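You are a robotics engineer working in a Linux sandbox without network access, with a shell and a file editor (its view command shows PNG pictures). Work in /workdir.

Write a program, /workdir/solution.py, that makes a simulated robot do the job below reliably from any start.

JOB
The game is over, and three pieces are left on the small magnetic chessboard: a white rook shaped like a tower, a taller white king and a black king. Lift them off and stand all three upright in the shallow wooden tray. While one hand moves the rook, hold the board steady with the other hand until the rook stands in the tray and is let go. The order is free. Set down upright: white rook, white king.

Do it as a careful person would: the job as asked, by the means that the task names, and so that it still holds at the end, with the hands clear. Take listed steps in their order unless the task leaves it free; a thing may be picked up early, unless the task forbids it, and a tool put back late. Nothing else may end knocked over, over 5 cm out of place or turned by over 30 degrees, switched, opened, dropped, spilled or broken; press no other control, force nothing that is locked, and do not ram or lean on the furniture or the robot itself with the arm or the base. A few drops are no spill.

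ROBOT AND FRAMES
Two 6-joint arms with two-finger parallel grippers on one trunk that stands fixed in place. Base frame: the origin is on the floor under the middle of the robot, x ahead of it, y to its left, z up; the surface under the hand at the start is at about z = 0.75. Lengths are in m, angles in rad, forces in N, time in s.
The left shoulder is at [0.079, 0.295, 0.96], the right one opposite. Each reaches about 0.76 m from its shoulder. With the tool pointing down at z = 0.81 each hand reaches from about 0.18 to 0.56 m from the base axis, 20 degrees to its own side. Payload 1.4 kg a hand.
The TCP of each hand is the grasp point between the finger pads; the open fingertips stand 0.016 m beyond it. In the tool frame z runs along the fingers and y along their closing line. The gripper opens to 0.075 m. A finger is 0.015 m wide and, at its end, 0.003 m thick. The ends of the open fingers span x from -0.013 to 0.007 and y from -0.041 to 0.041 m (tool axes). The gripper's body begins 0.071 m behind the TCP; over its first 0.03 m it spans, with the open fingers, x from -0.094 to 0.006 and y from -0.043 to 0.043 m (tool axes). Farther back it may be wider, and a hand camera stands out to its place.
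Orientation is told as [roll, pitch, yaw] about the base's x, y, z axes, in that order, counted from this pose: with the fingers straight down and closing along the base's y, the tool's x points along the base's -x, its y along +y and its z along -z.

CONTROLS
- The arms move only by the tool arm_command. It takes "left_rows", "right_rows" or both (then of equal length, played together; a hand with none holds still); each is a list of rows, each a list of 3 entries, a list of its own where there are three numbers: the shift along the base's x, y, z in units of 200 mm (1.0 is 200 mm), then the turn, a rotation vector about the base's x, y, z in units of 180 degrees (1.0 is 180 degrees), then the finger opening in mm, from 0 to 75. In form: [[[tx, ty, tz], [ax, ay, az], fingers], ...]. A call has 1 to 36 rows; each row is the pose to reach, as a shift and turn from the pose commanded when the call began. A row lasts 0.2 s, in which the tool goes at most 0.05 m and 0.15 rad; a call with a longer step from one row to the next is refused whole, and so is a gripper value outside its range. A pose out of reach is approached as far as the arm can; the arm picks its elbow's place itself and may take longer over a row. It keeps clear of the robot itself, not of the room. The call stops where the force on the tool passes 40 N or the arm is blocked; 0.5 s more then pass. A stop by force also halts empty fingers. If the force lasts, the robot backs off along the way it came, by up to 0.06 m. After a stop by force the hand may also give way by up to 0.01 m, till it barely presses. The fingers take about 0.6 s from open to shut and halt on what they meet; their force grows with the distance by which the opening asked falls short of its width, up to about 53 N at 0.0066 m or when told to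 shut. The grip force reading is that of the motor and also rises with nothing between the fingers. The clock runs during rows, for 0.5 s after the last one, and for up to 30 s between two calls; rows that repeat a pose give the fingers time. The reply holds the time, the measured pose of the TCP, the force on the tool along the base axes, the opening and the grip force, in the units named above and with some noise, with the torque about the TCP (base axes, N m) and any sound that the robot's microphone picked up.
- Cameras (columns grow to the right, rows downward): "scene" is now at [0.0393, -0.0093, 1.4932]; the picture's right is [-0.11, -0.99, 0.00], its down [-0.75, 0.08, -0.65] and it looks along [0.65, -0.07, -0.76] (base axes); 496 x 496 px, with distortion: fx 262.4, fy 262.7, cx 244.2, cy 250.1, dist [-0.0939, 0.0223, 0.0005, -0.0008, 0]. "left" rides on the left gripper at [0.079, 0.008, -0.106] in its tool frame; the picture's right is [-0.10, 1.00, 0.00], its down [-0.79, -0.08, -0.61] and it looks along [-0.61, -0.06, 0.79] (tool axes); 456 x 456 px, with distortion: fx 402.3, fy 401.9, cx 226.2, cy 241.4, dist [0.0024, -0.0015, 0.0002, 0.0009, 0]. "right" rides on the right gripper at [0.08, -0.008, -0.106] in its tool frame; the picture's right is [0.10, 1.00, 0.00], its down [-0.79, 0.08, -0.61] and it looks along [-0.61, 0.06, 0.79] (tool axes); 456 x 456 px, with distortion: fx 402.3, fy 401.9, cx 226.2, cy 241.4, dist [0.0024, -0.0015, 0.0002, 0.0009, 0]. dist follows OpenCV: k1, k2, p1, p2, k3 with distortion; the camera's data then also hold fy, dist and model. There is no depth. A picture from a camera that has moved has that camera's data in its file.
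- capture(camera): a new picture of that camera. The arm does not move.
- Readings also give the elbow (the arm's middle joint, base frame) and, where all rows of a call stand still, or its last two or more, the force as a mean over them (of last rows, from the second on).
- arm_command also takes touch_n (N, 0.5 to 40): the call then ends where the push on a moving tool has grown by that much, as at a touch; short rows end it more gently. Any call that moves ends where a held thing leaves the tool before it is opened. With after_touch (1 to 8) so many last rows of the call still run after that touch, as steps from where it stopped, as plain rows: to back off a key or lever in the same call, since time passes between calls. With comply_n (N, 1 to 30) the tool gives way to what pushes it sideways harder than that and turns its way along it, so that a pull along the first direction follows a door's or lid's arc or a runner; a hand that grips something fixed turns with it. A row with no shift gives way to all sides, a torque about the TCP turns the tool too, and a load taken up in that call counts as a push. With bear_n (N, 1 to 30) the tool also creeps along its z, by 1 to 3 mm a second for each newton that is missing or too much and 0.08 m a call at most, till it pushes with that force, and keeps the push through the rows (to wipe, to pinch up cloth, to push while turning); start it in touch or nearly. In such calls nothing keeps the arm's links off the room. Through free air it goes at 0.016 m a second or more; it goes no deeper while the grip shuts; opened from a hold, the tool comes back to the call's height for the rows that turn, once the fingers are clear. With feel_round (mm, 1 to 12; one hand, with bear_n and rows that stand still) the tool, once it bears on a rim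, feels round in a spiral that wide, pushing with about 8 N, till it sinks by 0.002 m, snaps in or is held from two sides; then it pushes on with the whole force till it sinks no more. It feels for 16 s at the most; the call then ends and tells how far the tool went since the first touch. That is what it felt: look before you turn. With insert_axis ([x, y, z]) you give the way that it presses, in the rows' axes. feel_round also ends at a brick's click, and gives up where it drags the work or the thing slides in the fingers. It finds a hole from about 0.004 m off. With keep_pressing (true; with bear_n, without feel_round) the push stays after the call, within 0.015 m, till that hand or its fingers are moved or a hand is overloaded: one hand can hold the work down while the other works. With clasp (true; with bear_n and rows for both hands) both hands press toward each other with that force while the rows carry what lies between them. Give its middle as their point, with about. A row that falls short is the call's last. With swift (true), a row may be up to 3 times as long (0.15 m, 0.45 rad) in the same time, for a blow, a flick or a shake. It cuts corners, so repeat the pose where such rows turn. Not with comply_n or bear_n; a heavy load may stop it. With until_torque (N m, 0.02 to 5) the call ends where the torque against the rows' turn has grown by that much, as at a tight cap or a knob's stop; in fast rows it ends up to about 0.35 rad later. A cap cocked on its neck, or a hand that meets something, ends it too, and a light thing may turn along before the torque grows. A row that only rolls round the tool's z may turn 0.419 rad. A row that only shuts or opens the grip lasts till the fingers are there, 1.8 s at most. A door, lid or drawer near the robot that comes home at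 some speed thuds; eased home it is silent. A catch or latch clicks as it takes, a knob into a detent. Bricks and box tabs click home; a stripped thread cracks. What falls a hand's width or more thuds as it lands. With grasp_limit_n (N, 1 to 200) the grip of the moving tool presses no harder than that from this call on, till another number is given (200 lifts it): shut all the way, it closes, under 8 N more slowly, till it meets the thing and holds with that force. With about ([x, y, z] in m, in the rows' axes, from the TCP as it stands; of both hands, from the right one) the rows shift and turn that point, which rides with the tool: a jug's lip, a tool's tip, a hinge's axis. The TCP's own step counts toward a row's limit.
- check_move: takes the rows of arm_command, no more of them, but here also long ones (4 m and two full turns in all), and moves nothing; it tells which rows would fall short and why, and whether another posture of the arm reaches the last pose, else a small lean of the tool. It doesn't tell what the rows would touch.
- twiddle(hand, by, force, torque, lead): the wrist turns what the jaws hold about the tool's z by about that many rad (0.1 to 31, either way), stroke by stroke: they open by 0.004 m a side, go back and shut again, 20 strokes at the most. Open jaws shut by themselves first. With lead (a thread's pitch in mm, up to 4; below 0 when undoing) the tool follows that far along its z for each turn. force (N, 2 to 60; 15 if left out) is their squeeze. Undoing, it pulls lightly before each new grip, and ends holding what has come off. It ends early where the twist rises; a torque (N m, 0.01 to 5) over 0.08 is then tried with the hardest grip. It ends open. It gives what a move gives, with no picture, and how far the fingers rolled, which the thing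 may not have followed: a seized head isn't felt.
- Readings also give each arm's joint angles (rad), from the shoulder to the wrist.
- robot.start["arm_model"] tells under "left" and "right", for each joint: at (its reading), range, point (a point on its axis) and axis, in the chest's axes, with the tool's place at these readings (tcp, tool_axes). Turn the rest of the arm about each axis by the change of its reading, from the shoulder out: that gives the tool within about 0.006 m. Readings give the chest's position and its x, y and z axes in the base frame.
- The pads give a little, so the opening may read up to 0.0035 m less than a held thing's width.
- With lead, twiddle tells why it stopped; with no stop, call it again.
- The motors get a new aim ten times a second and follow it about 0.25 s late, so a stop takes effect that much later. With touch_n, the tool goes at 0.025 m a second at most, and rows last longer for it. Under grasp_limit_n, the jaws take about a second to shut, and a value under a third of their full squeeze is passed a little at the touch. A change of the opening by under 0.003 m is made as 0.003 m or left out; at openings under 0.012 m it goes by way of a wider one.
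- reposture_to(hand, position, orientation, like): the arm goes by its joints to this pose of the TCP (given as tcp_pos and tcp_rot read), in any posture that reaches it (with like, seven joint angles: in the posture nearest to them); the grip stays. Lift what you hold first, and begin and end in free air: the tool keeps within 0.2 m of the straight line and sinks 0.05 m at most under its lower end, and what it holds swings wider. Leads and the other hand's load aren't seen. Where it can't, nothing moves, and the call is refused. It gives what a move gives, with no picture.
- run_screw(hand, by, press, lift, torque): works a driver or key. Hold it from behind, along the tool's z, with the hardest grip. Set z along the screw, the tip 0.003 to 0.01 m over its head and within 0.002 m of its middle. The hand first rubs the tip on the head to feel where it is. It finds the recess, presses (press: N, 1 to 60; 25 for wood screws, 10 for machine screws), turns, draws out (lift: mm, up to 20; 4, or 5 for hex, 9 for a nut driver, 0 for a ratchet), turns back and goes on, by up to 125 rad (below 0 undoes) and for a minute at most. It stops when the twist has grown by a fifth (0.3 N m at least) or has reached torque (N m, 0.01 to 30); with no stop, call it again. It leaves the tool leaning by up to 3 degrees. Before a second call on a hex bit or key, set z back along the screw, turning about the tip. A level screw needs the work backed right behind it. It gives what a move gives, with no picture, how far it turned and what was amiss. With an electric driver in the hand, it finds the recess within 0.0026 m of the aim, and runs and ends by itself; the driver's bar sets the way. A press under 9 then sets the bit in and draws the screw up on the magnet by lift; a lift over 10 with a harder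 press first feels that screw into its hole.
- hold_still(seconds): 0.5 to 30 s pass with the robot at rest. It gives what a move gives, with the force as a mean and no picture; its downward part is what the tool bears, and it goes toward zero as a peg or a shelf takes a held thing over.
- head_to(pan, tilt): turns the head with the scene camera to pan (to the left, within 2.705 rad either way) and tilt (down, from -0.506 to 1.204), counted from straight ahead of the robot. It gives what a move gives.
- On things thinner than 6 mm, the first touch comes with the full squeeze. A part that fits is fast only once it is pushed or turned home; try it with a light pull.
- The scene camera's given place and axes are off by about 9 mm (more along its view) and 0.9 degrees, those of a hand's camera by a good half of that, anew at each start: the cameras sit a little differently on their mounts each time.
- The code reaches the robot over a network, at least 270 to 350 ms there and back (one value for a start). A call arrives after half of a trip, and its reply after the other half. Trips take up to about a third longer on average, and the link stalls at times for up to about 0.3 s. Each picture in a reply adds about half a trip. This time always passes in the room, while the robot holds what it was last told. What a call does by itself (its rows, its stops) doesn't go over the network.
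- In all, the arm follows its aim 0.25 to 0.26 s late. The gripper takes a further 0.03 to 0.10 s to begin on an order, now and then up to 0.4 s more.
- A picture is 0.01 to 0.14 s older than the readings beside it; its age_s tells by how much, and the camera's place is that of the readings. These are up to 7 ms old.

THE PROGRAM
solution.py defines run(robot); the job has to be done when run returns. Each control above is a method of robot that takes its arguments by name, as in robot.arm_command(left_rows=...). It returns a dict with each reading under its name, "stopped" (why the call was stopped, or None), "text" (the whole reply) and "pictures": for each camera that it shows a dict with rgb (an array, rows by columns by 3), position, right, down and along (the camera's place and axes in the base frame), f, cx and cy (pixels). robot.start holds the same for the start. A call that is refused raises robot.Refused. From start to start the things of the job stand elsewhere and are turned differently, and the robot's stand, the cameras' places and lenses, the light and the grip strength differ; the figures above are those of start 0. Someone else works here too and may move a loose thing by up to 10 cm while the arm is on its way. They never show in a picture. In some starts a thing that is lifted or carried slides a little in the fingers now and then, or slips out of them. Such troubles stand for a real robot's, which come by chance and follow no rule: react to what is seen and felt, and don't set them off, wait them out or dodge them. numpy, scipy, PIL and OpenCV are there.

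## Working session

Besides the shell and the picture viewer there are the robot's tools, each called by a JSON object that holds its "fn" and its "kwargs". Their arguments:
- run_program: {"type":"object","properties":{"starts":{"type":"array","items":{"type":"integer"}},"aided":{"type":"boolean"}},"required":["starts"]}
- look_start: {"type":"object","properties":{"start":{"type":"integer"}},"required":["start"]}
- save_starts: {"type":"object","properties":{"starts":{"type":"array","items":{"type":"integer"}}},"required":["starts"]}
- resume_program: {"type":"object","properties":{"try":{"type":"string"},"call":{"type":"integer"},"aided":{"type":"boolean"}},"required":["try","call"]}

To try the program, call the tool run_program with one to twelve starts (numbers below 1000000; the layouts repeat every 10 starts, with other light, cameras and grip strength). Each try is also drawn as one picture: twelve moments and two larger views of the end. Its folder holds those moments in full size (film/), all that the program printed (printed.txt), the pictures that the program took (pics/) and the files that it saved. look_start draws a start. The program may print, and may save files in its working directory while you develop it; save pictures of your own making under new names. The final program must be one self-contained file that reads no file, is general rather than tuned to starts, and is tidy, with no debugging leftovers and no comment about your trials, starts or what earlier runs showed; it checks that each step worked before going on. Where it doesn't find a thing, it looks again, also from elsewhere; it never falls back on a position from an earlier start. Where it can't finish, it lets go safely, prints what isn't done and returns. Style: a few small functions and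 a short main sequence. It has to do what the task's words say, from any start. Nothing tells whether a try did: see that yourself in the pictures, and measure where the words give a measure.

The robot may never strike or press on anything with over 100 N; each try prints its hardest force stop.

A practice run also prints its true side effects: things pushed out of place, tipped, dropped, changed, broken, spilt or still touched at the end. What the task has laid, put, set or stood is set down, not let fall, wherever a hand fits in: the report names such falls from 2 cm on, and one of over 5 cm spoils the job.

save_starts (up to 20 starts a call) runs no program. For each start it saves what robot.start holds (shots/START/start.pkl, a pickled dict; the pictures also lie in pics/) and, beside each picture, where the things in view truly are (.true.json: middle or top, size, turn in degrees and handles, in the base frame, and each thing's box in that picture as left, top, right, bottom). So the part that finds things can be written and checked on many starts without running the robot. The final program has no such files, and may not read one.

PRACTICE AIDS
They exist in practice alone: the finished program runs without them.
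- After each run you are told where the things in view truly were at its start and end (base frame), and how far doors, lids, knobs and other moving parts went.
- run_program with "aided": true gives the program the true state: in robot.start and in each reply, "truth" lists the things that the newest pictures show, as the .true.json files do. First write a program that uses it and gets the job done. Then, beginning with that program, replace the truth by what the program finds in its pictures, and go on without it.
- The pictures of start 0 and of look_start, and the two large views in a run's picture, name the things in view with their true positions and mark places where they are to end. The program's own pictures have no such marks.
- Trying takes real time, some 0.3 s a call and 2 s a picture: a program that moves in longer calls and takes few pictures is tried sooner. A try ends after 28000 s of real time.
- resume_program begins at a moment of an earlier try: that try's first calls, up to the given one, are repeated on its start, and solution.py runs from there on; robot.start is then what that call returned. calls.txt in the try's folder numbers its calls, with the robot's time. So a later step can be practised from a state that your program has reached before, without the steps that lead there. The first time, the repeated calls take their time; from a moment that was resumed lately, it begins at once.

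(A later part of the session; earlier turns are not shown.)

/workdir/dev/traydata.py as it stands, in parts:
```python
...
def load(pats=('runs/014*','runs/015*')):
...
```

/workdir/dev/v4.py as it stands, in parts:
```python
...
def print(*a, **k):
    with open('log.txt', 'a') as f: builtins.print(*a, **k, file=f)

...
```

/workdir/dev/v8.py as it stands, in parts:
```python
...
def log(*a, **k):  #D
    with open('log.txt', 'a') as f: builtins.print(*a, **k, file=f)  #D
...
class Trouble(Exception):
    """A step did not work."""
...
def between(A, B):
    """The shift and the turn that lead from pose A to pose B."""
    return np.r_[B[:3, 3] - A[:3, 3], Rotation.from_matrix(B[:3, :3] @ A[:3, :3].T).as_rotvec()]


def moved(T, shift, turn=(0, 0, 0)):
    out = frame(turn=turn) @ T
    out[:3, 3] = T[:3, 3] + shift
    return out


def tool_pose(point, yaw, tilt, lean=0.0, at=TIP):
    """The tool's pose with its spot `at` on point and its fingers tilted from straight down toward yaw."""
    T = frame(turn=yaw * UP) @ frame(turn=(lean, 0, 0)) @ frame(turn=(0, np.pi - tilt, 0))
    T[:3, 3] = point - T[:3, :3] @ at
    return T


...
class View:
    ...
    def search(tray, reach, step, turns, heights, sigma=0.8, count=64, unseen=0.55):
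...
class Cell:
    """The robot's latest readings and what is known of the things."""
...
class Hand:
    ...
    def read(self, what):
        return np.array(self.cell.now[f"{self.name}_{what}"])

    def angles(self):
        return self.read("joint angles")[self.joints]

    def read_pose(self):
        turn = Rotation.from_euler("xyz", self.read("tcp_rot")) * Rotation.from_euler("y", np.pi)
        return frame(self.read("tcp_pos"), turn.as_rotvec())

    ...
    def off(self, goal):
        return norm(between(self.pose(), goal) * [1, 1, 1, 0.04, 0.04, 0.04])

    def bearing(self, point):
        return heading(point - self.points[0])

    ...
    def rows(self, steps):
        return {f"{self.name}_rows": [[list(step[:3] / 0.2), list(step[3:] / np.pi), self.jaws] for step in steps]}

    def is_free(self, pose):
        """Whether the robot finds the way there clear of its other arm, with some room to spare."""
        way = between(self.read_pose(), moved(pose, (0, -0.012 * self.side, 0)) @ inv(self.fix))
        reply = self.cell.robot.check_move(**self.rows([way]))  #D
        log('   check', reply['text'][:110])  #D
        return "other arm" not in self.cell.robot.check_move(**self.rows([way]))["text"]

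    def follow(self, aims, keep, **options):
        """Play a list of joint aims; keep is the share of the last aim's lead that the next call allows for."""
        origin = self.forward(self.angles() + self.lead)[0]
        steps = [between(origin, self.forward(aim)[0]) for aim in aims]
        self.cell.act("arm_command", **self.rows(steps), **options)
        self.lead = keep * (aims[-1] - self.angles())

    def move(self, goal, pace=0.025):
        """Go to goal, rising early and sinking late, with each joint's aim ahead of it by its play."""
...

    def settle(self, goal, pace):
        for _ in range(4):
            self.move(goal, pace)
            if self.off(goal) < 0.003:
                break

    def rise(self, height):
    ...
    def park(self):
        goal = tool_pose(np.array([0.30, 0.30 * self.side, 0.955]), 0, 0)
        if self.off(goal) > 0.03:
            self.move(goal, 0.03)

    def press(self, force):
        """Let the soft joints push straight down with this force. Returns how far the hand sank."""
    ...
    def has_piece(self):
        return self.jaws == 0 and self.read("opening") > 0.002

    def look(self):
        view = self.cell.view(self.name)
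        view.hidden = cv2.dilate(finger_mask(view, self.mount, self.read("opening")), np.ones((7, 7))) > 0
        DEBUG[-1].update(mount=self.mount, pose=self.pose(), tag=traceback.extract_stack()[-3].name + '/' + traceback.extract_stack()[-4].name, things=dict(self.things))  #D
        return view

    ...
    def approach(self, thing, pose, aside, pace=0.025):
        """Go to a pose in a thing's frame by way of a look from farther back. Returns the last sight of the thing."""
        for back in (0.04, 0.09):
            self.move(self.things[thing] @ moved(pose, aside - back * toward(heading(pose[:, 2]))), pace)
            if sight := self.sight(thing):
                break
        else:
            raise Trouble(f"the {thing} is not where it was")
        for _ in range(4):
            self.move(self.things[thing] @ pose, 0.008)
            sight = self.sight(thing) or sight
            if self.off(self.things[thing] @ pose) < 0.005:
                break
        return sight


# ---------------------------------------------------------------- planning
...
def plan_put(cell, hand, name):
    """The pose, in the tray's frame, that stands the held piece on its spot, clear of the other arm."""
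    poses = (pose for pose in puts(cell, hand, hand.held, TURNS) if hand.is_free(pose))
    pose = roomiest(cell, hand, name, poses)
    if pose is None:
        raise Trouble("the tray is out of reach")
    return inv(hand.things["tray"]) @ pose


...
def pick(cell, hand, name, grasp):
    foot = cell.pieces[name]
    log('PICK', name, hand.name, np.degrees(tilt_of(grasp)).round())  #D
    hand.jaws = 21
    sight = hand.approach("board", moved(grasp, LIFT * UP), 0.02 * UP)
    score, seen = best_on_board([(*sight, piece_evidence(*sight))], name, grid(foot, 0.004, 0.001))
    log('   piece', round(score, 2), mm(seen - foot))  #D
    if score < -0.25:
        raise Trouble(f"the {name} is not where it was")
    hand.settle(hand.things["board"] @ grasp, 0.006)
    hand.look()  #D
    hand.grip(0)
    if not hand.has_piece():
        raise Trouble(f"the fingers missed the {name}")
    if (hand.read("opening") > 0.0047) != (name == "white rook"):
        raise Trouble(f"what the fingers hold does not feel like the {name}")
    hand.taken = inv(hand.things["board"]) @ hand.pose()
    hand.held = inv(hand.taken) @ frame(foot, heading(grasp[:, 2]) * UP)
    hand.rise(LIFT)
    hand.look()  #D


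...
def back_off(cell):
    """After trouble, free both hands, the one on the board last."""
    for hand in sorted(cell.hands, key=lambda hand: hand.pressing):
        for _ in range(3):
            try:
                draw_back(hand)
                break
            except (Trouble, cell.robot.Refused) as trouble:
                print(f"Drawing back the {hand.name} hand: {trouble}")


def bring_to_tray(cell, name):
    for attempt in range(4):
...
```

```bash
cd /workdir; grep -nE "scene|PICK|PLACE|sight|TRUTH|stands|press|tray|gap" runs/025_start128/log.txt | cut -c1-200
```

```text
1:   TRUTH white rook [496.  46. 770. -98.   0.]
2:   TRUTH folding chessboard [516. 100. 755. -90.   0.]
3:   TRUTH black king [542.  46. 773. -90.   0.]
4:   TRUTH white king [542.  77. 773. -90.   0.]
5:   TRUTH wooden piece tray [306. 120. 757. -64.   0.]
6:scene board 0.9 [554. 108.] 0.0
7:scene tray 0.74 [314. 128.] -64.0
10:[fit 0.00][fit 0.85]   sight left board dz -9.7 [-0.4  5.1] moved [ -5.9 -20.8] -2.1 crept 0.6
14:[fit 0.00][fit 0.87]   sight right board dz -11.6 [-2.7  3.3] moved [-9.7  7.9] -0.6 crept 0.9
17:   gap 24.5
19:[fit 0.89]   sight left board dz -2.4 [0.5 0.5] moved [-1.6 -1.2] -0.8 crept 0.6
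21:[fit 0.91]   sight left board dz -0.2 [0.1 0.1] moved [1.1 1.1] 0.1 crept 0.4
23:  press 4 moved [-0.2  0.6 -1.6] [0.04, 0.06, 4.31]
24:  press 8 moved [ 0.1  0.2 -1.7] [-0.13, -0.08, 8.9]
25:[fit 0.00][fit 0.85]   sight left board dz 2.2 [-0.2 -0.2] moved [ 0.8 -0. ] -0.0 crept 0.6
27:PICK white rook right 30.0
29:[fit 0.83]   sight right board dz 0.8 [ 0.1 -0.1] moved [ 1.9 -2.6] -0.2 crept 2.3
31:[fit 0.76]   sight right board dz -0.0 [-0.  0.] moved [ 0.7 -0.9] -0.2 crept 0.7
36:   TRUTH white rook [496.  47. 799. -99.   1.]
43:   gap 194.5
44:PLACE white rook [28.  0. -0.]
46:   TRUTH white rook [294.  84. 794. -84.   0.]
47:[tray 0.77 11][tray 0.77 11]   sight right tray dz -1.0 [0. 0.] moved [-9.   3.8] -0.0 crept 0.6
49:   TRUTH white rook [315.  99. 796. -83.   0.]
50:   TRUTH white king [544.  76. 773. -90.   0.]
51:[tray 0.81 5][tray 0.81 6]   sight right tray dz -1.0 [0. 0.] moved [ 0.2 -2.8] -2.0 crept 0.6
54:   TRUTH white rook [317.  97. 763. -85.   0.]
55:   TRUTH folding chessboard [518.  99. 755. -90.   0.]
56:  press 4 moved [-0.5  0.6 -1. ] [-0.57, -0.52, 4.06]
57:  press 0 moved [0.8 1.2 1.2] [0.88, 1.08, -0.2]
60:[tray 0.84 3][tray 0.84 3]   sight right tray dz -0.7 [ 0. -0.] moved [-1.2  1.1] 0.0 crept 0.6
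61:   stands white rook 0.92 [25.   1.8 -0. ]
62:[fit 0.86]   sight left board dz 0.0 [-0.1 -0. ] moved [ 0.3 -0.5] -0.1 crept 0.4
64:  press 0 moved [ 1.  -0.7  2.7] [-2.15, 0.48, 0.0]
67:   gap 8.1
68:   gap 9.3
69:PICK black king right 30.0
71:   TRUTH black king [544.  45. 773. -90.   0.]
72:[fit 0.83]   sight right board dz 2.6 [0.1 0. ] moved [ 1.3 -1.1] -0.1 crept 1.0
74:[fit 0.82]   sight right board dz -0.4 [-0.1  0. ] moved [0.  1.7] 0.1 crept 0.5
79:   TRUTH black king [544.  45. 800. -84.   0.]
81:   gap 1.7
83:   gap 4.4
85:   gap 4.0
87:   gap 7.9
88:PLACE black king [-1.5  0.  -0. ]
90:   TRUTH black king [274.  97. 800. -93.   3.]
91:[tray 0.79 6][tray 0.79 6]   sight right tray dz -0.3 [0. 0.] moved [-2.8  5.1] -3.0 crept 0.8
93:   TRUTH black king [303. 127. 800. -95.   3.]
94:[tray 0.80 2][tray 0.81 2]   sight right tray dz -0.3 [0. 0.] moved [ 0.9 -0.8] -0.0 crept 0.4
97:   TRUTH black king [302. 124. 799. -94.   3.]
98:  press 4 moved [ -8.  -14.4  -2.3] [-1.04, -2.43, -1.33]
99:  press 4 moved [ -7.  -13.5  -1. ] [-0.19, 0.61, -1.09]
100:   TRUTH black king [287.  95. 797. -93.  10.]
101:  press 0 moved [-2.9 -5.8 10.1] [-0.48, -1.18, -2.29]
102:   TRUTH black king [284.  89. 808. -92.  12.]
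105:   TRUTH black king [286.  23. 754.  32. 102.]
106:[tray 0.81 3][tray 0.82 3]   sight right tray dz 0.3 [0. 0.] moved [-3.2 -2.2] 2.0 crept 0.7
107:   stands black king 0.01 [-0.3  3.  -0. ]
109:[tray 0.83 7][tray 0.83 7]   sight right tray dz -0.7 [ 0. -0.] moved [ 5.2 -3.7] 2.0 crept 1.1
110:   stands black king 0.02 [-9.9  9.6 -0. ]
111:   gap 100.7
112:   gap 158.7
114:PICK white king left 30.0
116:[fit 0.92]   sight left board dz -3.1 [-0.5 -0.2] moved [ 2.2 -1.6] 1.2 crept 1.1
118:[fit 0.86]   sight left board dz -0.3 [0.1 0.1] moved [ 0.4 -0. ] 0.1 crept 0.2
123:   TRUTH white king [543.  75. 801. -90.   0.]
125:   gap 8.7
126:PLACE white king [-28.  -0.   0.]
128:   TRUTH white king [ 277.  143.  802. -101.    0.]
129:[tray 0.84 7][tray 0.84 7]   sight left tray dz -0.0 [0. 0.] moved [-6.7  0.4] -2.0 crept 0.9
131:   TRUTH white king [ 293.  141.  800. -103.    1.]
132:[tray 0.84 3][tray 0.84 3]   sight left tray dz -0.3 [0. 0.] moved [2.  2.4] 1.0 crept 0.9
135:   TRUTH white king [ 287.  147.  788. -103.    1.]
136:  press 4 moved [-14.5   9.4   3.8] [0.28, -0.21, -3.44]
137:   TRUTH white king [ 272.  157.  792. -103.    5.]
138:  press 0 moved [-6.1  3.9 11.8] [0.21, 0.82, -2.65]
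139:   TRUTH white king [ 266.  161.  804. -103.    7.]
142:   TRUTH white king [254. 175. 754. -39. 102.]
143:[tray 0.85 4][tray 0.85 4]   sight left tray dz 0.7 [-0. -0.] moved [-3.9  1.9] -1.0 crept 0.8
144:   stands white king 0.02 [-40.   -1.2   0. ]
146:[tray 0.87 4][tray 0.87 4]   sight left tray dz 0.3 [0. 0.] moved [ 1.5 -3. ] -0.0 crept 1.1
147:   stands white king 0.02 [-39.4  -1.8   0. ]
150:[tray 0.87 1][tray 0.87 1]   sight left tray dz 0.0 [0. 0.] moved [ 1.3 -0.5] 0.0 crept 0.6
151:   stands white rook 0.91 [25.   1.2 -0. ]
152:   stands black king 0.18 [ 5.1 -4.2 -0. ]
153:   stands white king 0.01 [-26.8  10.8   0. ]
156:[tray 0.83 1][tray 0.83 1]   sight right tray dz 0.0 [0. 0.] moved [-1.3  0.5] -1.0 crept 0.7
157:   stands black king 0.02 [ 9.9  9.  -0. ]
158:   stands white king 0.07 [-38.2  11.4   0. ]
```

View /workdir/runs/025_start128/film.png

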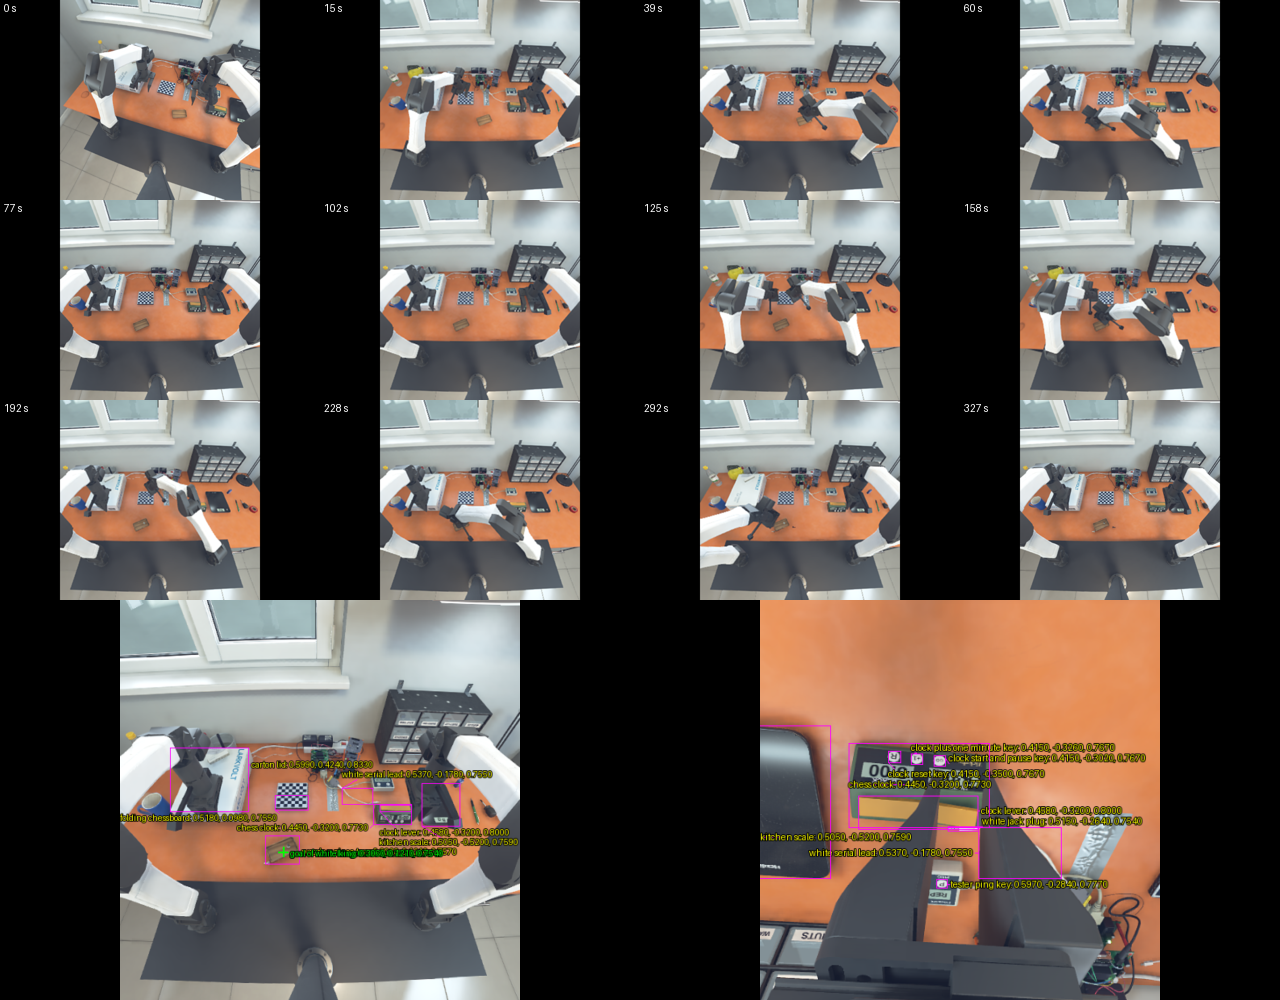

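```bash
cd /workdir; sed -n '76,106p;124,142p' runs/025_start128/log.txt | cut -c1-330
```

```text
  t=195.8 right move [  0.    0.8 -30.1] miss [0.7 1.  0.5] F [-3.5, -3.5, -0.6] op 0.0209
  right grip 0 0.0035 20.3 [-0.1 -0.4 -1.3]
  t=201.8 right move [ 0.  0. 30.] miss [ 0.5 -1.7  2.2] F [-5.9, -5.3, -0.1] op 0.0035
   TRUTH black king [544.  45. 800. -84.   0.]
   check every row is in reach
   gap 1.7
   check every row is in reach
   gap 4.4
   check every row is in reach
   gap 4.0
   check right hand would fall short: row 1 (row 1: the arm would meet the robot's body; short by 0.013 m and 0.0 rad; 
   gap 7.9
PLACE black king [-1.5  0.  -0. ]
  t=211.6 right move [-280.5   60.    -0.8] miss [0.4 2.8 0.1] F [1.3, 0.7, -0.6] op 0.0035
   TRUTH black king [274.  97. 800. -93.   3.]
[tray 0.79 6][tray 0.79 6]   sight right tray dz -0.3 [0. 0.] moved [-2.8  5.1] -3.0 crept 0.8
  t=216.5 right move [32.4 28.   0.4] miss [ 1.2 -2.4 -1.1] F [3.2, 7.9, -1.0] op 0.0035
   TRUTH black king [303. 127. 800. -95.   3.]
[tray 0.80 2][tray 0.81 2]   sight right tray dz -0.3 [0. 0.] moved [ 0.9 -0.8] -0.0 crept 0.4
  t=219.4 right move [  2.2  -3.1 -22.7] miss [  1.2  -2.6 -21.8] F [-0.8, 1.7, 0.9] op 0.0035 right hand out of reach, approached as far as the arm can: row 1 (row 1: the arm would meet the robot's body; short by 0.004 m and 0.0 rad)
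  t=221.4 right move [  1.2  -2.5 -35.8] miss [  2.4   1.6 -34.4] F [-1.5, -2.7, 0.2] op 0.0035 right hand out of reach, approached as far as the arm can: row 6 (row 6: the arm would meet the robot's body; short by 0.005 m and 0.0 rad)
   TRUTH black king [302. 124. 799. -94.   3.]
  press 4 moved [ -8.  -14.4  -2.3] [-1.04, -2.43, -1.33]
  press 4 moved [ -7.  -13.5  -1. ] [-0.19, 0.61, -1.09]
   TRUTH black king [287.  95. 797. -93.  10.]
  press 0 moved [-2.9 -5.8 10.1] [-0.48, -1.18, -2.29]
   TRUTH black king [284.  89. 808. -92.  12.]
  right grip 18 0.0183 0.1 [1.1 0.1 1.6]
  t=233.9 right move [ 0.  0. 35.] miss [  1.5   2.7 -17. ] F [-1.5, -4.8, -1.5] op 0.0183
   TRUTH black king [286.  23. 754.  32. 102.]
[tray 0.81 3][tray 0.82 3]   sight right tray dz 0.3 [0. 0.] moved [-3.2 -2.2] 2.0 crept 0.7
   check every row is in reach
   gap 8.7
PLACE white king [-28.  -0.   0.]
  t=271.7 left move [-265.5   68.2   -1.3] miss [ 0.8 -1.5 -2. ] F [-1.5, 2.2, 1.1] op 0.0035
   TRUTH white king [ 277.  143.  802. -101.    0.]
[tray 0.84 7][tray 0.84 7]   sight left tray dz -0.0 [0. 0.] moved [-6.7  0.4] -2.0 crept 0.9
  t=275.8 left move [15.5  1.6 -2. ] miss [-1.5  1.2  0.3] F [1.9, -2.3, -1.9] op 0.0035
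   TRUTH white king [ 293.  141.  800. -103.    1.]
[tray 0.84 3][tray 0.84 3]   sight left tray dz -0.3 [0. 0.] moved [2.  2.4] 1.0 crept 0.9
  t=279.3 left move [  0.1   3.4 -21.4] miss [  0.8   1.9 -11.4] F [-0.8, -0.6, 1.5] op 0.0035 left hand out of reach, approached as far as the arm can: row 4 (row 4: the arm would meet the robot's body; short by 0.006 m and 0.0 rad)
  t=281.1 left move [  0.8   2.  -25.4] miss [  6.1  -1.9 -22.7] F [0.5, -1.4, 4.1] op 0.0035 left hand out of reach, approached as far as the arm can: row 5 (row 5: the arm would meet the robot's body; short by 0.005 m and 0.0 rad)
   TRUTH white king [ 287.  147.  788. -103.    1.]
  press 4 moved [-14.5   9.4   3.8] [0.28, -0.21, -3.44]
   TRUTH white king [ 272.  157.  792. -103.    5.]
  press 0 moved [-6.1  3.9 11.8] [0.21, 0.82, -2.65]
   TRUTH white king [ 266.  161.  804. -103.    7.]
  left grip 18 0.0186 0.1 [-0.1 -0.1  0.5]
  t=291.9 left move [ 0.  0. 35.] miss [  4.   -1.1 -17. ] F [-1.0, 0.6, 1.0] op 0.0186
   TRUTH white king [254. 175. 754. -39. 102.]
```

```bash
cd /workdir; cat dev/v8.py > solution.py; cat >> solution.py <<'E'

def run(robot):
    import re
    cell = Cell(robot); out = []
    for hand in cell.hands: hand.park()
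    hand = cell.hands[0]
    for tilt in (10, 20, 30, 45):
        for y in (-0.2, -0.1, 0, 0.1, 0.2, 0.3, 0.4):
            for turn in (-0.6, 0, 0.6):
                xs = np.arange(0.42, 0.17, -0.01)
                poses = [tool_pose(np.array([x, y, 0.763]), hand.bearing(np.array([x, y, 0])) + turn, np.radians(tilt)) for x in xs]
                try: text = robot.check_move(**hand.rows([between(hand.read_pose(), p) for p in poses]))['text']
                except robot.Refused as e: text = 'REF ' + str(e)
                out.append((tilt, y, turn, poses, text))
    pickle.dump(out, open('map.pkl', 'wb'))
E
```

```text
(no output)
```

{"fn": "run_program", "kwargs": {"starts": [108], "aided": true}}

```text
start 108: the program ran to its end; ended at 35 s after 86 calls; force stops 0; side effects: none; picture: runs/026_start108/film.png
truly, at the start (base frame, m): white rook middle [0.496, 0.046, 0.77], turned -98.0 degrees; folding chessboard middle [0.516, 0.1, 0.755], turned -90.0 degrees; piece tray top [0.343, -0.052, 0.754], turned -71.0 degrees; black king middle [0.542, 0.046, 0.773], turned -90.0 degrees; wooden piece tray middle [0.343, -0.052, 0.757], turned -71.0 degrees; far chessboard half middle [0.585, 0.1, 0.758], turned to -0.0 degrees (shut 180.0, open 0.0); clock start and pause key middle [0.415, -0.302, 0.767], slid to -0.0 (shut 0.0, open 0.002); clock lever middle [0.458, -0.32, 0.8], turned to 3.5 degrees (shut -4.0, open 4.0); clock plus one minute key middle [0.415, -0.326, 0.767], slid to -0.0 (shut 0.0, open 0.002); chess clock middle [0.445, -0.32, 0.773], turned -90.0 degrees; carton lid middle [0.599, 0.424, 0.833], turned to -0.0 degrees (shut 0.0, open 150.0); white serial lead middle [0.537, -0.178, 0.755]; white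 carton middle [0.599, 0.43, 0.791], turned -90.0 degrees; thin wire offcut middle [0.64, 0.014, 0.75]; beige serial lead middle [0.608, -0.134, 0.754]; grey serial plug middle [0.606, -0.098, 0.766], turned -47.0 degrees
truly, at the end (base frame, m): white rook middle [0.496, 0.046, 0.77], turned -98.0 degrees; folding chessboard middle [0.516, 0.1, 0.755], turned -90.0 degrees; piece tray top [0.343, -0.052, 0.754], turned -71.0 degrees; black king middle [0.542, 0.046, 0.773], turned -90.0 degrees; clock lever middle [0.458, -0.32, 0.8], turned to 3.5 degrees (shut -4.0, open 4.0); clock start and pause key middle [0.415, -0.302, 0.767], slid to -0.0 (shut 0.0, open 0.002); clock plus one minute key middle [0.415, -0.326, 0.767], slid to -0.0 (shut 0.0, open 0.002); clock reset key middle [0.415, -0.35, 0.767], slid to -0.0 (shut 0.0, open 0.002); chess clock middle [0.445, -0.32, 0.773], turned -90.0 degrees; white jack plug middle [0.515, -0.264, 0.754], turned 9.0 degrees; wooden piece tray middle [0.343, -0.052, 0.757], turned -71.0 degrees; white serial lead middle [0.537, -0.178, 0.755]; carton lid middle [0.599, 0.424, 0.833], turned to -0.0 degrees (shut 0.0, open 150.0); tester ping key middle [0.597, -0.284, 0.777], slid to -0.0 (shut 0.0, open 0.002); tester clear key middle [0.597, -0.326, 0.777], slid to -0.0 (shut 0.0, open 0.002); kitchen scale middle [0.505, -0.52, 0.759], turned -90.0 degrees
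truly, parts that move: far chessboard half turns from 180 (shut) to 0 (open) degrees: -0 at the start, -0 to -0 on the way, -0 at the end; clock start and pause key slides from 0 (shut) to 2 (open) mm: -0 at the start, -0 to -0 on the way, -0 at the end; clock lever turns from -4 (shut) to 4 (open) degrees: 3.5 at the start, 3.5 to 3.5 on the way, 3.5 at the end; clock plus one minute key slides from 0 (shut) to 2 (open) mm: -0 at the start, -0 to -0 on the way, -0 at the end; carton lid turns from 0 (shut) to 150 (open) degrees: -0 at the start, -0 to -0 on the way, -0 at the end; clock reset key slides from 0 (shut) to 2 (open) mm: -0 at the start, -0 to -0 on the way, -0 at the end; tester ping key slides from 0 (shut) to 2 (open) mm: -0 at the start, -0 to -0 on the way, -0 at the end; tester clear key slides from 0 (shut) to 2 (open) mm: -0 at the start, -0 to -0 on the way, -0 at the end
```

```bash
cd /workdir; cat > dev/t52.py <<'E'
import pickle,re,numpy as np
out=pickle.load(open('runs/026_start108/map.pkl','rb'))
print(out[40][4][:900]); print(out[46][4][:600])
cur=None
for tilt,y,turn,poses,text in out:
    m=re.search(r'row (\d+): ([^;)]*)',text)
    if (tilt,y)!=cur: print(); print(tilt,y,end=': '); cur=(tilt,y)
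    if m:
        k=int(m[1])-1; p=poses[k]; w=(p@[0,0,-0.2,1])[:3]; c=(p@[0.079,0,-0.106,1])[:3]
        print('%.2f %s w%s c%s'%(0.42-0.01*k,m[2][-8:],np.round(w*100).astype(int).tolist(),np.round(c*100).astype(int).tolist()),end=' | ')
    else: print('ok',end=' | ')
E
python3 dev/t52.py; python3 - <<'E'
import pickle
s=pickle.load(open('/workdir/shots/108/start.pkl','rb'))
print(s['arm_model']['left'])
E
```

```text
left hand would fall short: row 15, 16, 17, 18, 19, 20, 21, 22, 23, 24, 25 (row 15: the arm would meet the robot's body; short by 0.005 m and 0.0 rad; no clear posture reaches the last pose from here)
left hand would fall short: row 20, 21, 22, 23, 24, 25 (row 20: the arm would meet the robot's body; short by 0.006 m and 0.017 rad; no clear posture reaches the last pose from here)

10 -0.2: 0.42  posture w[42, -17, 98] c[42, -11, 87] | 0.42  posture w[40, -17, 98] c[37, -12, 87] | 0.42  posture w[39, -19, 98] c[33, -17, 87] | 
10 -0.1: 0.42  posture w[42, -7, 98] c[41, -1, 87] | 0.42  posture w[40, -8, 98] c[36, -3, 87] | 0.42  posture w[39, -9, 98] c[33, -8, 87] | 
10 0: 0.22 t's body w[22, 3, 98] c[23, 9, 87] | 0.22 t's body w[21, 3, 98] c[18, 8, 87] | 0.20 t's body w[17, 2, 98] c[12, 5, 87] | 
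10 0.1: 0.22 t's body w[22, 13, 98] c[21, 19, 87] | 0.21 t's body w[19, 13, 98] c[15, 17, 87] | 0.19 t's body w[16, 11, 98] c[10, 14, 87] | 
10 0.2: 0.22 t's body w[21, 23, 98] c[18, 29, 87] | 0.20 t's body w[17, 22, 98] c[12, 25, 87] | 0.20 t's body w[17, 20, 98] c[11, 20, 87] | 
10 0.3: 0.20 t's body w[17, 32, 98] c[12, 35, 87] | 0.21 t's body w[18, 30, 98] c[12, 30, 87] | 0.20 t's body w[17, 28, 98] c[12, 25, 87] | 
10 0.4: 0.19 t's body w[16, 40, 98] c[10, 39, 87] | 0.20 t's body w[17, 38, 98] c[12, 35, 87] | 0.22 t's body w[21, 37, 98] c[18, 31, 87] | 
20 -0.2: 0.42  posture w[42, -13, 97] c[42, -9, 85] | 0.42  posture w[38, -14, 97] c[36, -11, 85] | 0.42  posture w[36, -18, 97] c[32, -16, 85] | 
20 -0.1: 0.23 t's body w[24, -3, 97] c[25, 1, 85] | 0.22 t's body w[19, -4, 97] c[18, 0, 85] | 0.27 t's body w[21, -7, 97] c[17, -5, 85] | 
20 0: 0.22 t's body w[23, 7, 97] c[23, 11, 85] | 0.22 t's body w[19, 6, 97] c[17, 10, 85] | 0.28 t's body w[22, 2, 97] c[18, 4, 85] | 
20 0.1: 0.22 t's body w[21, 17, 97] c[21, 21, 85] | 0.25 t's body w[20, 15, 97] c[17, 18, 85] | 0.29 t's body w[22, 11, 97] c[18, 11, 85] | 
20 0.2: 0.22 t's body w[19, 26, 97] c[18, 30, 85] | 0.27 t's body w[21, 23, 97] c[17, 25, 85] | 0.28 t's body w[21, 19, 97] c[17, 18, 85] | 
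20 0.3: 0.26 t's body w[20, 34, 97] c[17, 36, 85] | 0.29 t's body w[22, 30, 97] c[18, 30, 85] | 0.27 t's body w[21, 26, 97] c[18, 24, 85] | 
20 0.4: 0.28 t's body w[21, 41, 97] c[17, 42, 85] | 0.28 t's body w[22, 37, 97] c[18, 35, 85] | 0.23 t's body w[20, 34, 97] c[18, 30, 85] | 
30 -0.2: 0.42 tretched w[42, -10, 95] c[42, -8, 83] | 0.23 t's body w[20, -10, 95] c[19, -8, 83] | 0.42 tretched w[32, -17, 95] c[30, -16, 83] | 
30 -0.1: 0.22 t's body w[24, 0, 95] c[25, 2, 83] | 0.23 t's body w[19, -1, 95] c[18, 1, 83] | 0.30 t's body w[21, -6, 95] c[19, -5, 83] | 
30 0: 0.22 t's body w[23, 10, 95] c[23, 12, 83] | 0.24 t's body w[19, 9, 95] c[18, 11, 83] | 0.30 t's body w[20, 3, 95] c[18, 4, 83] | 
30 0.1: 0.22 t's body w[21, 20, 95] c[21, 22, 83] | 0.27 t's body w[20, 17, 95] c[18, 19, 83] | 0.31 t's body w[21, 11, 95] c[19, 11, 83] | 
30 0.2: 0.23 t's body w[19, 29, 95] c[18, 31, 83] | 0.30 t's body w[21, 24, 95] c[19, 25, 83] | 0.31 t's body w[21, 18, 95] c[19, 17, 83] | 
30 0.3: 0.28 t's body w[20, 36, 95] c[18, 37, 83] | 0.31 t's body w[21, 30, 95] c[19, 30, 83] | 0.29 t's body w[21, 24, 95] c[19, 23, 83] | 
30 0.4: 0.30 t's body w[20, 42, 95] c[18, 43, 83] | 0.30 t's body w[21, 36, 95] c[19, 35, 83] | 0.25 t's body w[20, 31, 95] c[19, 29, 83] | 
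45 -0.2: 0.21 t's body w[26, -6, 92] c[25, -7, 80] | 0.23 t's body w[18, -6, 92] c[19, -7, 80] | 0.30 t's body w[17, -13, 92] c[18, -13, 80] | 
45 -0.1: 0.21 t's body w[25, 4, 92] c[24, 3, 80] | 0.24 t's body w[18, 4, 92] c[18, 3, 80] | 0.31 t's body w[17, -4, 92] c[18, -4, 80] | 
45 0: 0.22 t's body w[24, 15, 92] c[24, 14, 80] | 0.25 t's body w[17, 13, 92] c[18, 12, 80] | 0.32 t's body w[18, 4, 92] c[19, 4, 80] | 
45 0.1: 0.22 t's body w[21, 25, 92] c[21, 24, 80] | 0.28 t's body w[17, 20, 92] c[18, 19, 80] | 0.32 t's body w[17, 11, 92] c[18, 11, 80] | 
45 0.2: 0.24 t's body w[17, 33, 92] c[18, 32, 80] | 0.31 t's body w[17, 26, 92] c[18, 25, 80] | 0.32 t's body w[18, 17, 92] c[19, 17, 80] | 
45 0.3: 0.29 t's body w[17, 38, 92] c[18, 38, 80] | 0.32 t's body w[17, 30, 92] c[18, 30, 80] | 0.30 t's body w[18, 22, 92] c[19, 22, 80] | 
45 0.4: 0.31 t's body w[17, 43, 92] c[18, 43, 80] | 0.32 t's body w[18, 35, 92] c[19, 35, 80] | 0.25 t's body w[18, 27, 92] c[19, 28, 80] | {'at': [0.26058, 0.43267, 0.0, 1.44409, 1.25402, 1.57708, 0.25988], 'range': [[-2.58309, 3.01942], [-1.53589, 2.05949], [0.0, 0.0], [0.03491, 3.05433], [-1.53589, 1.53589], [0.03491, 3.10669], [-2.05949, 2.05949]], 'point': [[0.06, 0.3, -0.0409], [0.0793, 0.2948, 0.0], [0.0793, 0.2948, 0.0], [0.1863, 0.2663, 0.2397], [0.4295, 0.2014, 0.2231], [0.4684, 0.1911, 0.1495], [0.4307, 0.2014, 0.1138]], 'axis': [[0.0, 0.0, -1.0], [0.2577, 0.9662, 0.0], [0.0, 0.0, 0.0], [0.2577, 0.9662, 0.0], [0.2577, 0.9662, 0.0], [0.9662, -0.2576, 0.0107], [-0.012, -0.0033, 0.9999]], 'slides': [False, False, False, False, False, False, False], 'tcp': [0.3882, 0.2018, -0.0177], 'tool_axes': [[-0.9999, 0.0006, -0.012], [0.0006, 1.0, 0.0033], [0.012, 0.0033, -0.9999]]}
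```

```bash
cd /workdir; grep -ohE "the arm would meet[^;)]*|\(row [0-9]+: [^;)]*" runs/*/log.txt | sed 's/row [0-9]*//' | sort | uniq -c; grep -l "out of reach" runs/0{15,17,20,22,23,24,25}*/log.txt; cat > dev/t53.py <<'E'
import re,glob,numpy as np,sys
A,B,C=[],[],[]
for f in sorted(sum((glob.glob(f'runs/{p}*/log.txt') for p in sys.argv[1:]),[])):
    T=re.sub(r'   TRUTH.*\n','',open(f).read())
    for m in re.finditer(r'miss \[([^\]]*)\].*\n  press 4 moved.*\n(?!  press 8)',T):
        v=np.array(m[1].split(),float)+[0,0,2*(int(f[5:8])>=23)]; A.append(np.linalg.norm(v))
        if A[-1]>6: print('put',f,v)
    for m in re.finditer(r'miss \[([^\]]*)\].*\n  \w+ grip 0',T):
        v=np.array(m[1].split(),float); B.append(np.linalg.norm(v))
        if B[-1]>3: print('pick',f,v)
for X in A,B: print(len(X),np.percentile(X,[50,90,98,100]).round(1))
E
python3 dev/t53.py 015 017 020 022 023 024 025
```

```text
     10 (: the arm would meet the other arm
      5 (: the arm would meet the robot's body
runs/015_start41/log.txt
runs/025_start128/log.txt
pick runs/020_start57/log.txt [-3.3  0.5 -1.7]
put runs/025_start128/log.txt [  2.4   1.6 -32.4]
put runs/025_start128/log.txt [  6.1  -1.9 -20.7]
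181 [ 1.6  3.   5.2 32.5]
182 [1.7 2.6 2.9 3.7]
```

```bash
cd /workdir; grep -h "out of reach" runs/015_start41/log.txt | cut -c1-300; python3 - <<'E'
p='dev/v8.py'; s=open(p).read()
def rep(old,new):
    global s
    assert s.count(old)==1,(old,s.count(old)); s=s.replace(old,new)
rep('''        """Whether the robot finds the way there clear of its other arm, with some room to spare."""
        way = between(self.read_pose(), moved(pose, (0, -0.012 * self.side, 0)) @ inv(self.fix))
''','''        """Whether the robot finds the way there clear of its body and its other arm, with some room to spare."""
        way = between(self.read_pose(), moved(pose, (-0.02, -0.012 * self.side, 0)) @ inv(self.fix))
''')
rep('''return "other arm" not in''','''return "would meet" not in''')
rep('''        self.lead = keep * (aims[-1] - self.angles())
''','''        self.lead = np.zeros(6) if "out of reach" in self.cell.now["text"] else keep * (aims[-1] - self.angles())
''')
rep('''    def settle(self, goal, pace):
        for _ in range(4):
            self.move(goal, pace)
            if self.off(goal) < 0.003:
                break
''','''    def confirm(self, goal, within):
        if self.off(goal) > within:
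            raise Trouble(f"the {self.name} hand has not got where it should be")

    def settle(self, goal, pace):
        for _ in range(4):
            self.move(goal, pace)
            if self.off(goal) < 0.003:
                break
        self.confirm(goal, 0.006)
''')
rep('''                break
        return sight
''','''                break
        self.confirm(self.things[thing] @ pose, 0.012)
        return sight
''')
rep('''    hand.look()  #D
    for _ in range(5):
        if hand.press(4) < 0.002:
            break
''','''    hand.confirm(pose, 0.01)
    hand.look()  #D
    if not any(hand.press(4) < 0.002 for _ in range(5)):
        raise Trouble("the piece finds nothing to stand on")
''')
rep('''on its spot, clear of the other arm."""''','''on its spot, clear of the robot itself."""''')
open(p,'w').write(s)
E
python3 dev/mkdrag.py "{128:(-.22,0.02),138:(-.22,0.08),115:(-.22,-.24),125:(-.23,-.14)}" dev/v8.py; ls shots | tr '\n' ' '
```

```text
TROUBLE white rook the white rook is out of reach
TROUBLE white rook the white rook is out of reach
0 1 10 100 101 102 103 104 105 106 107 108 109 11 110 111 112 113 114 115 116 117 118 119 12 120 121 122 123 124 125 126 127 128 129 13 130 131 132 133 134 135 136 137 138 139 14 140 142 143 146 149 15 150 152 153 156 159 16 160 162 163 166 17 170 172 173 18 180 182 183 19 2 27 3 32 34 35 36 37 38 39 4 5 6 7 8 9 
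```

```bash
cd /workdir; python3 - <<'E'
p='dev/v8.py'; s=open(p).read()
def rep(old,new):
    global s
    assert s.count(old)==1,(old,s.count(old)); s=s.replace(old,new)
rep('''                print(f"Drawing back the {hand.name} hand: {trouble}")
''','''                print(f"Drawing back the {hand.name} hand: {trouble}")
    if any(hand.has_piece() for hand in cell.hands):
        raise Trouble("a piece cannot be set down without a fall")
''')
open(p,'w').write(s)
E
python3 dev/mkdrag.py "{128:(-.22,0.02),138:(-.22,0.08),115:(-.22,-.24),125:(-.23,-.14)}" dev/v8.py
```

```text
(no output)
```

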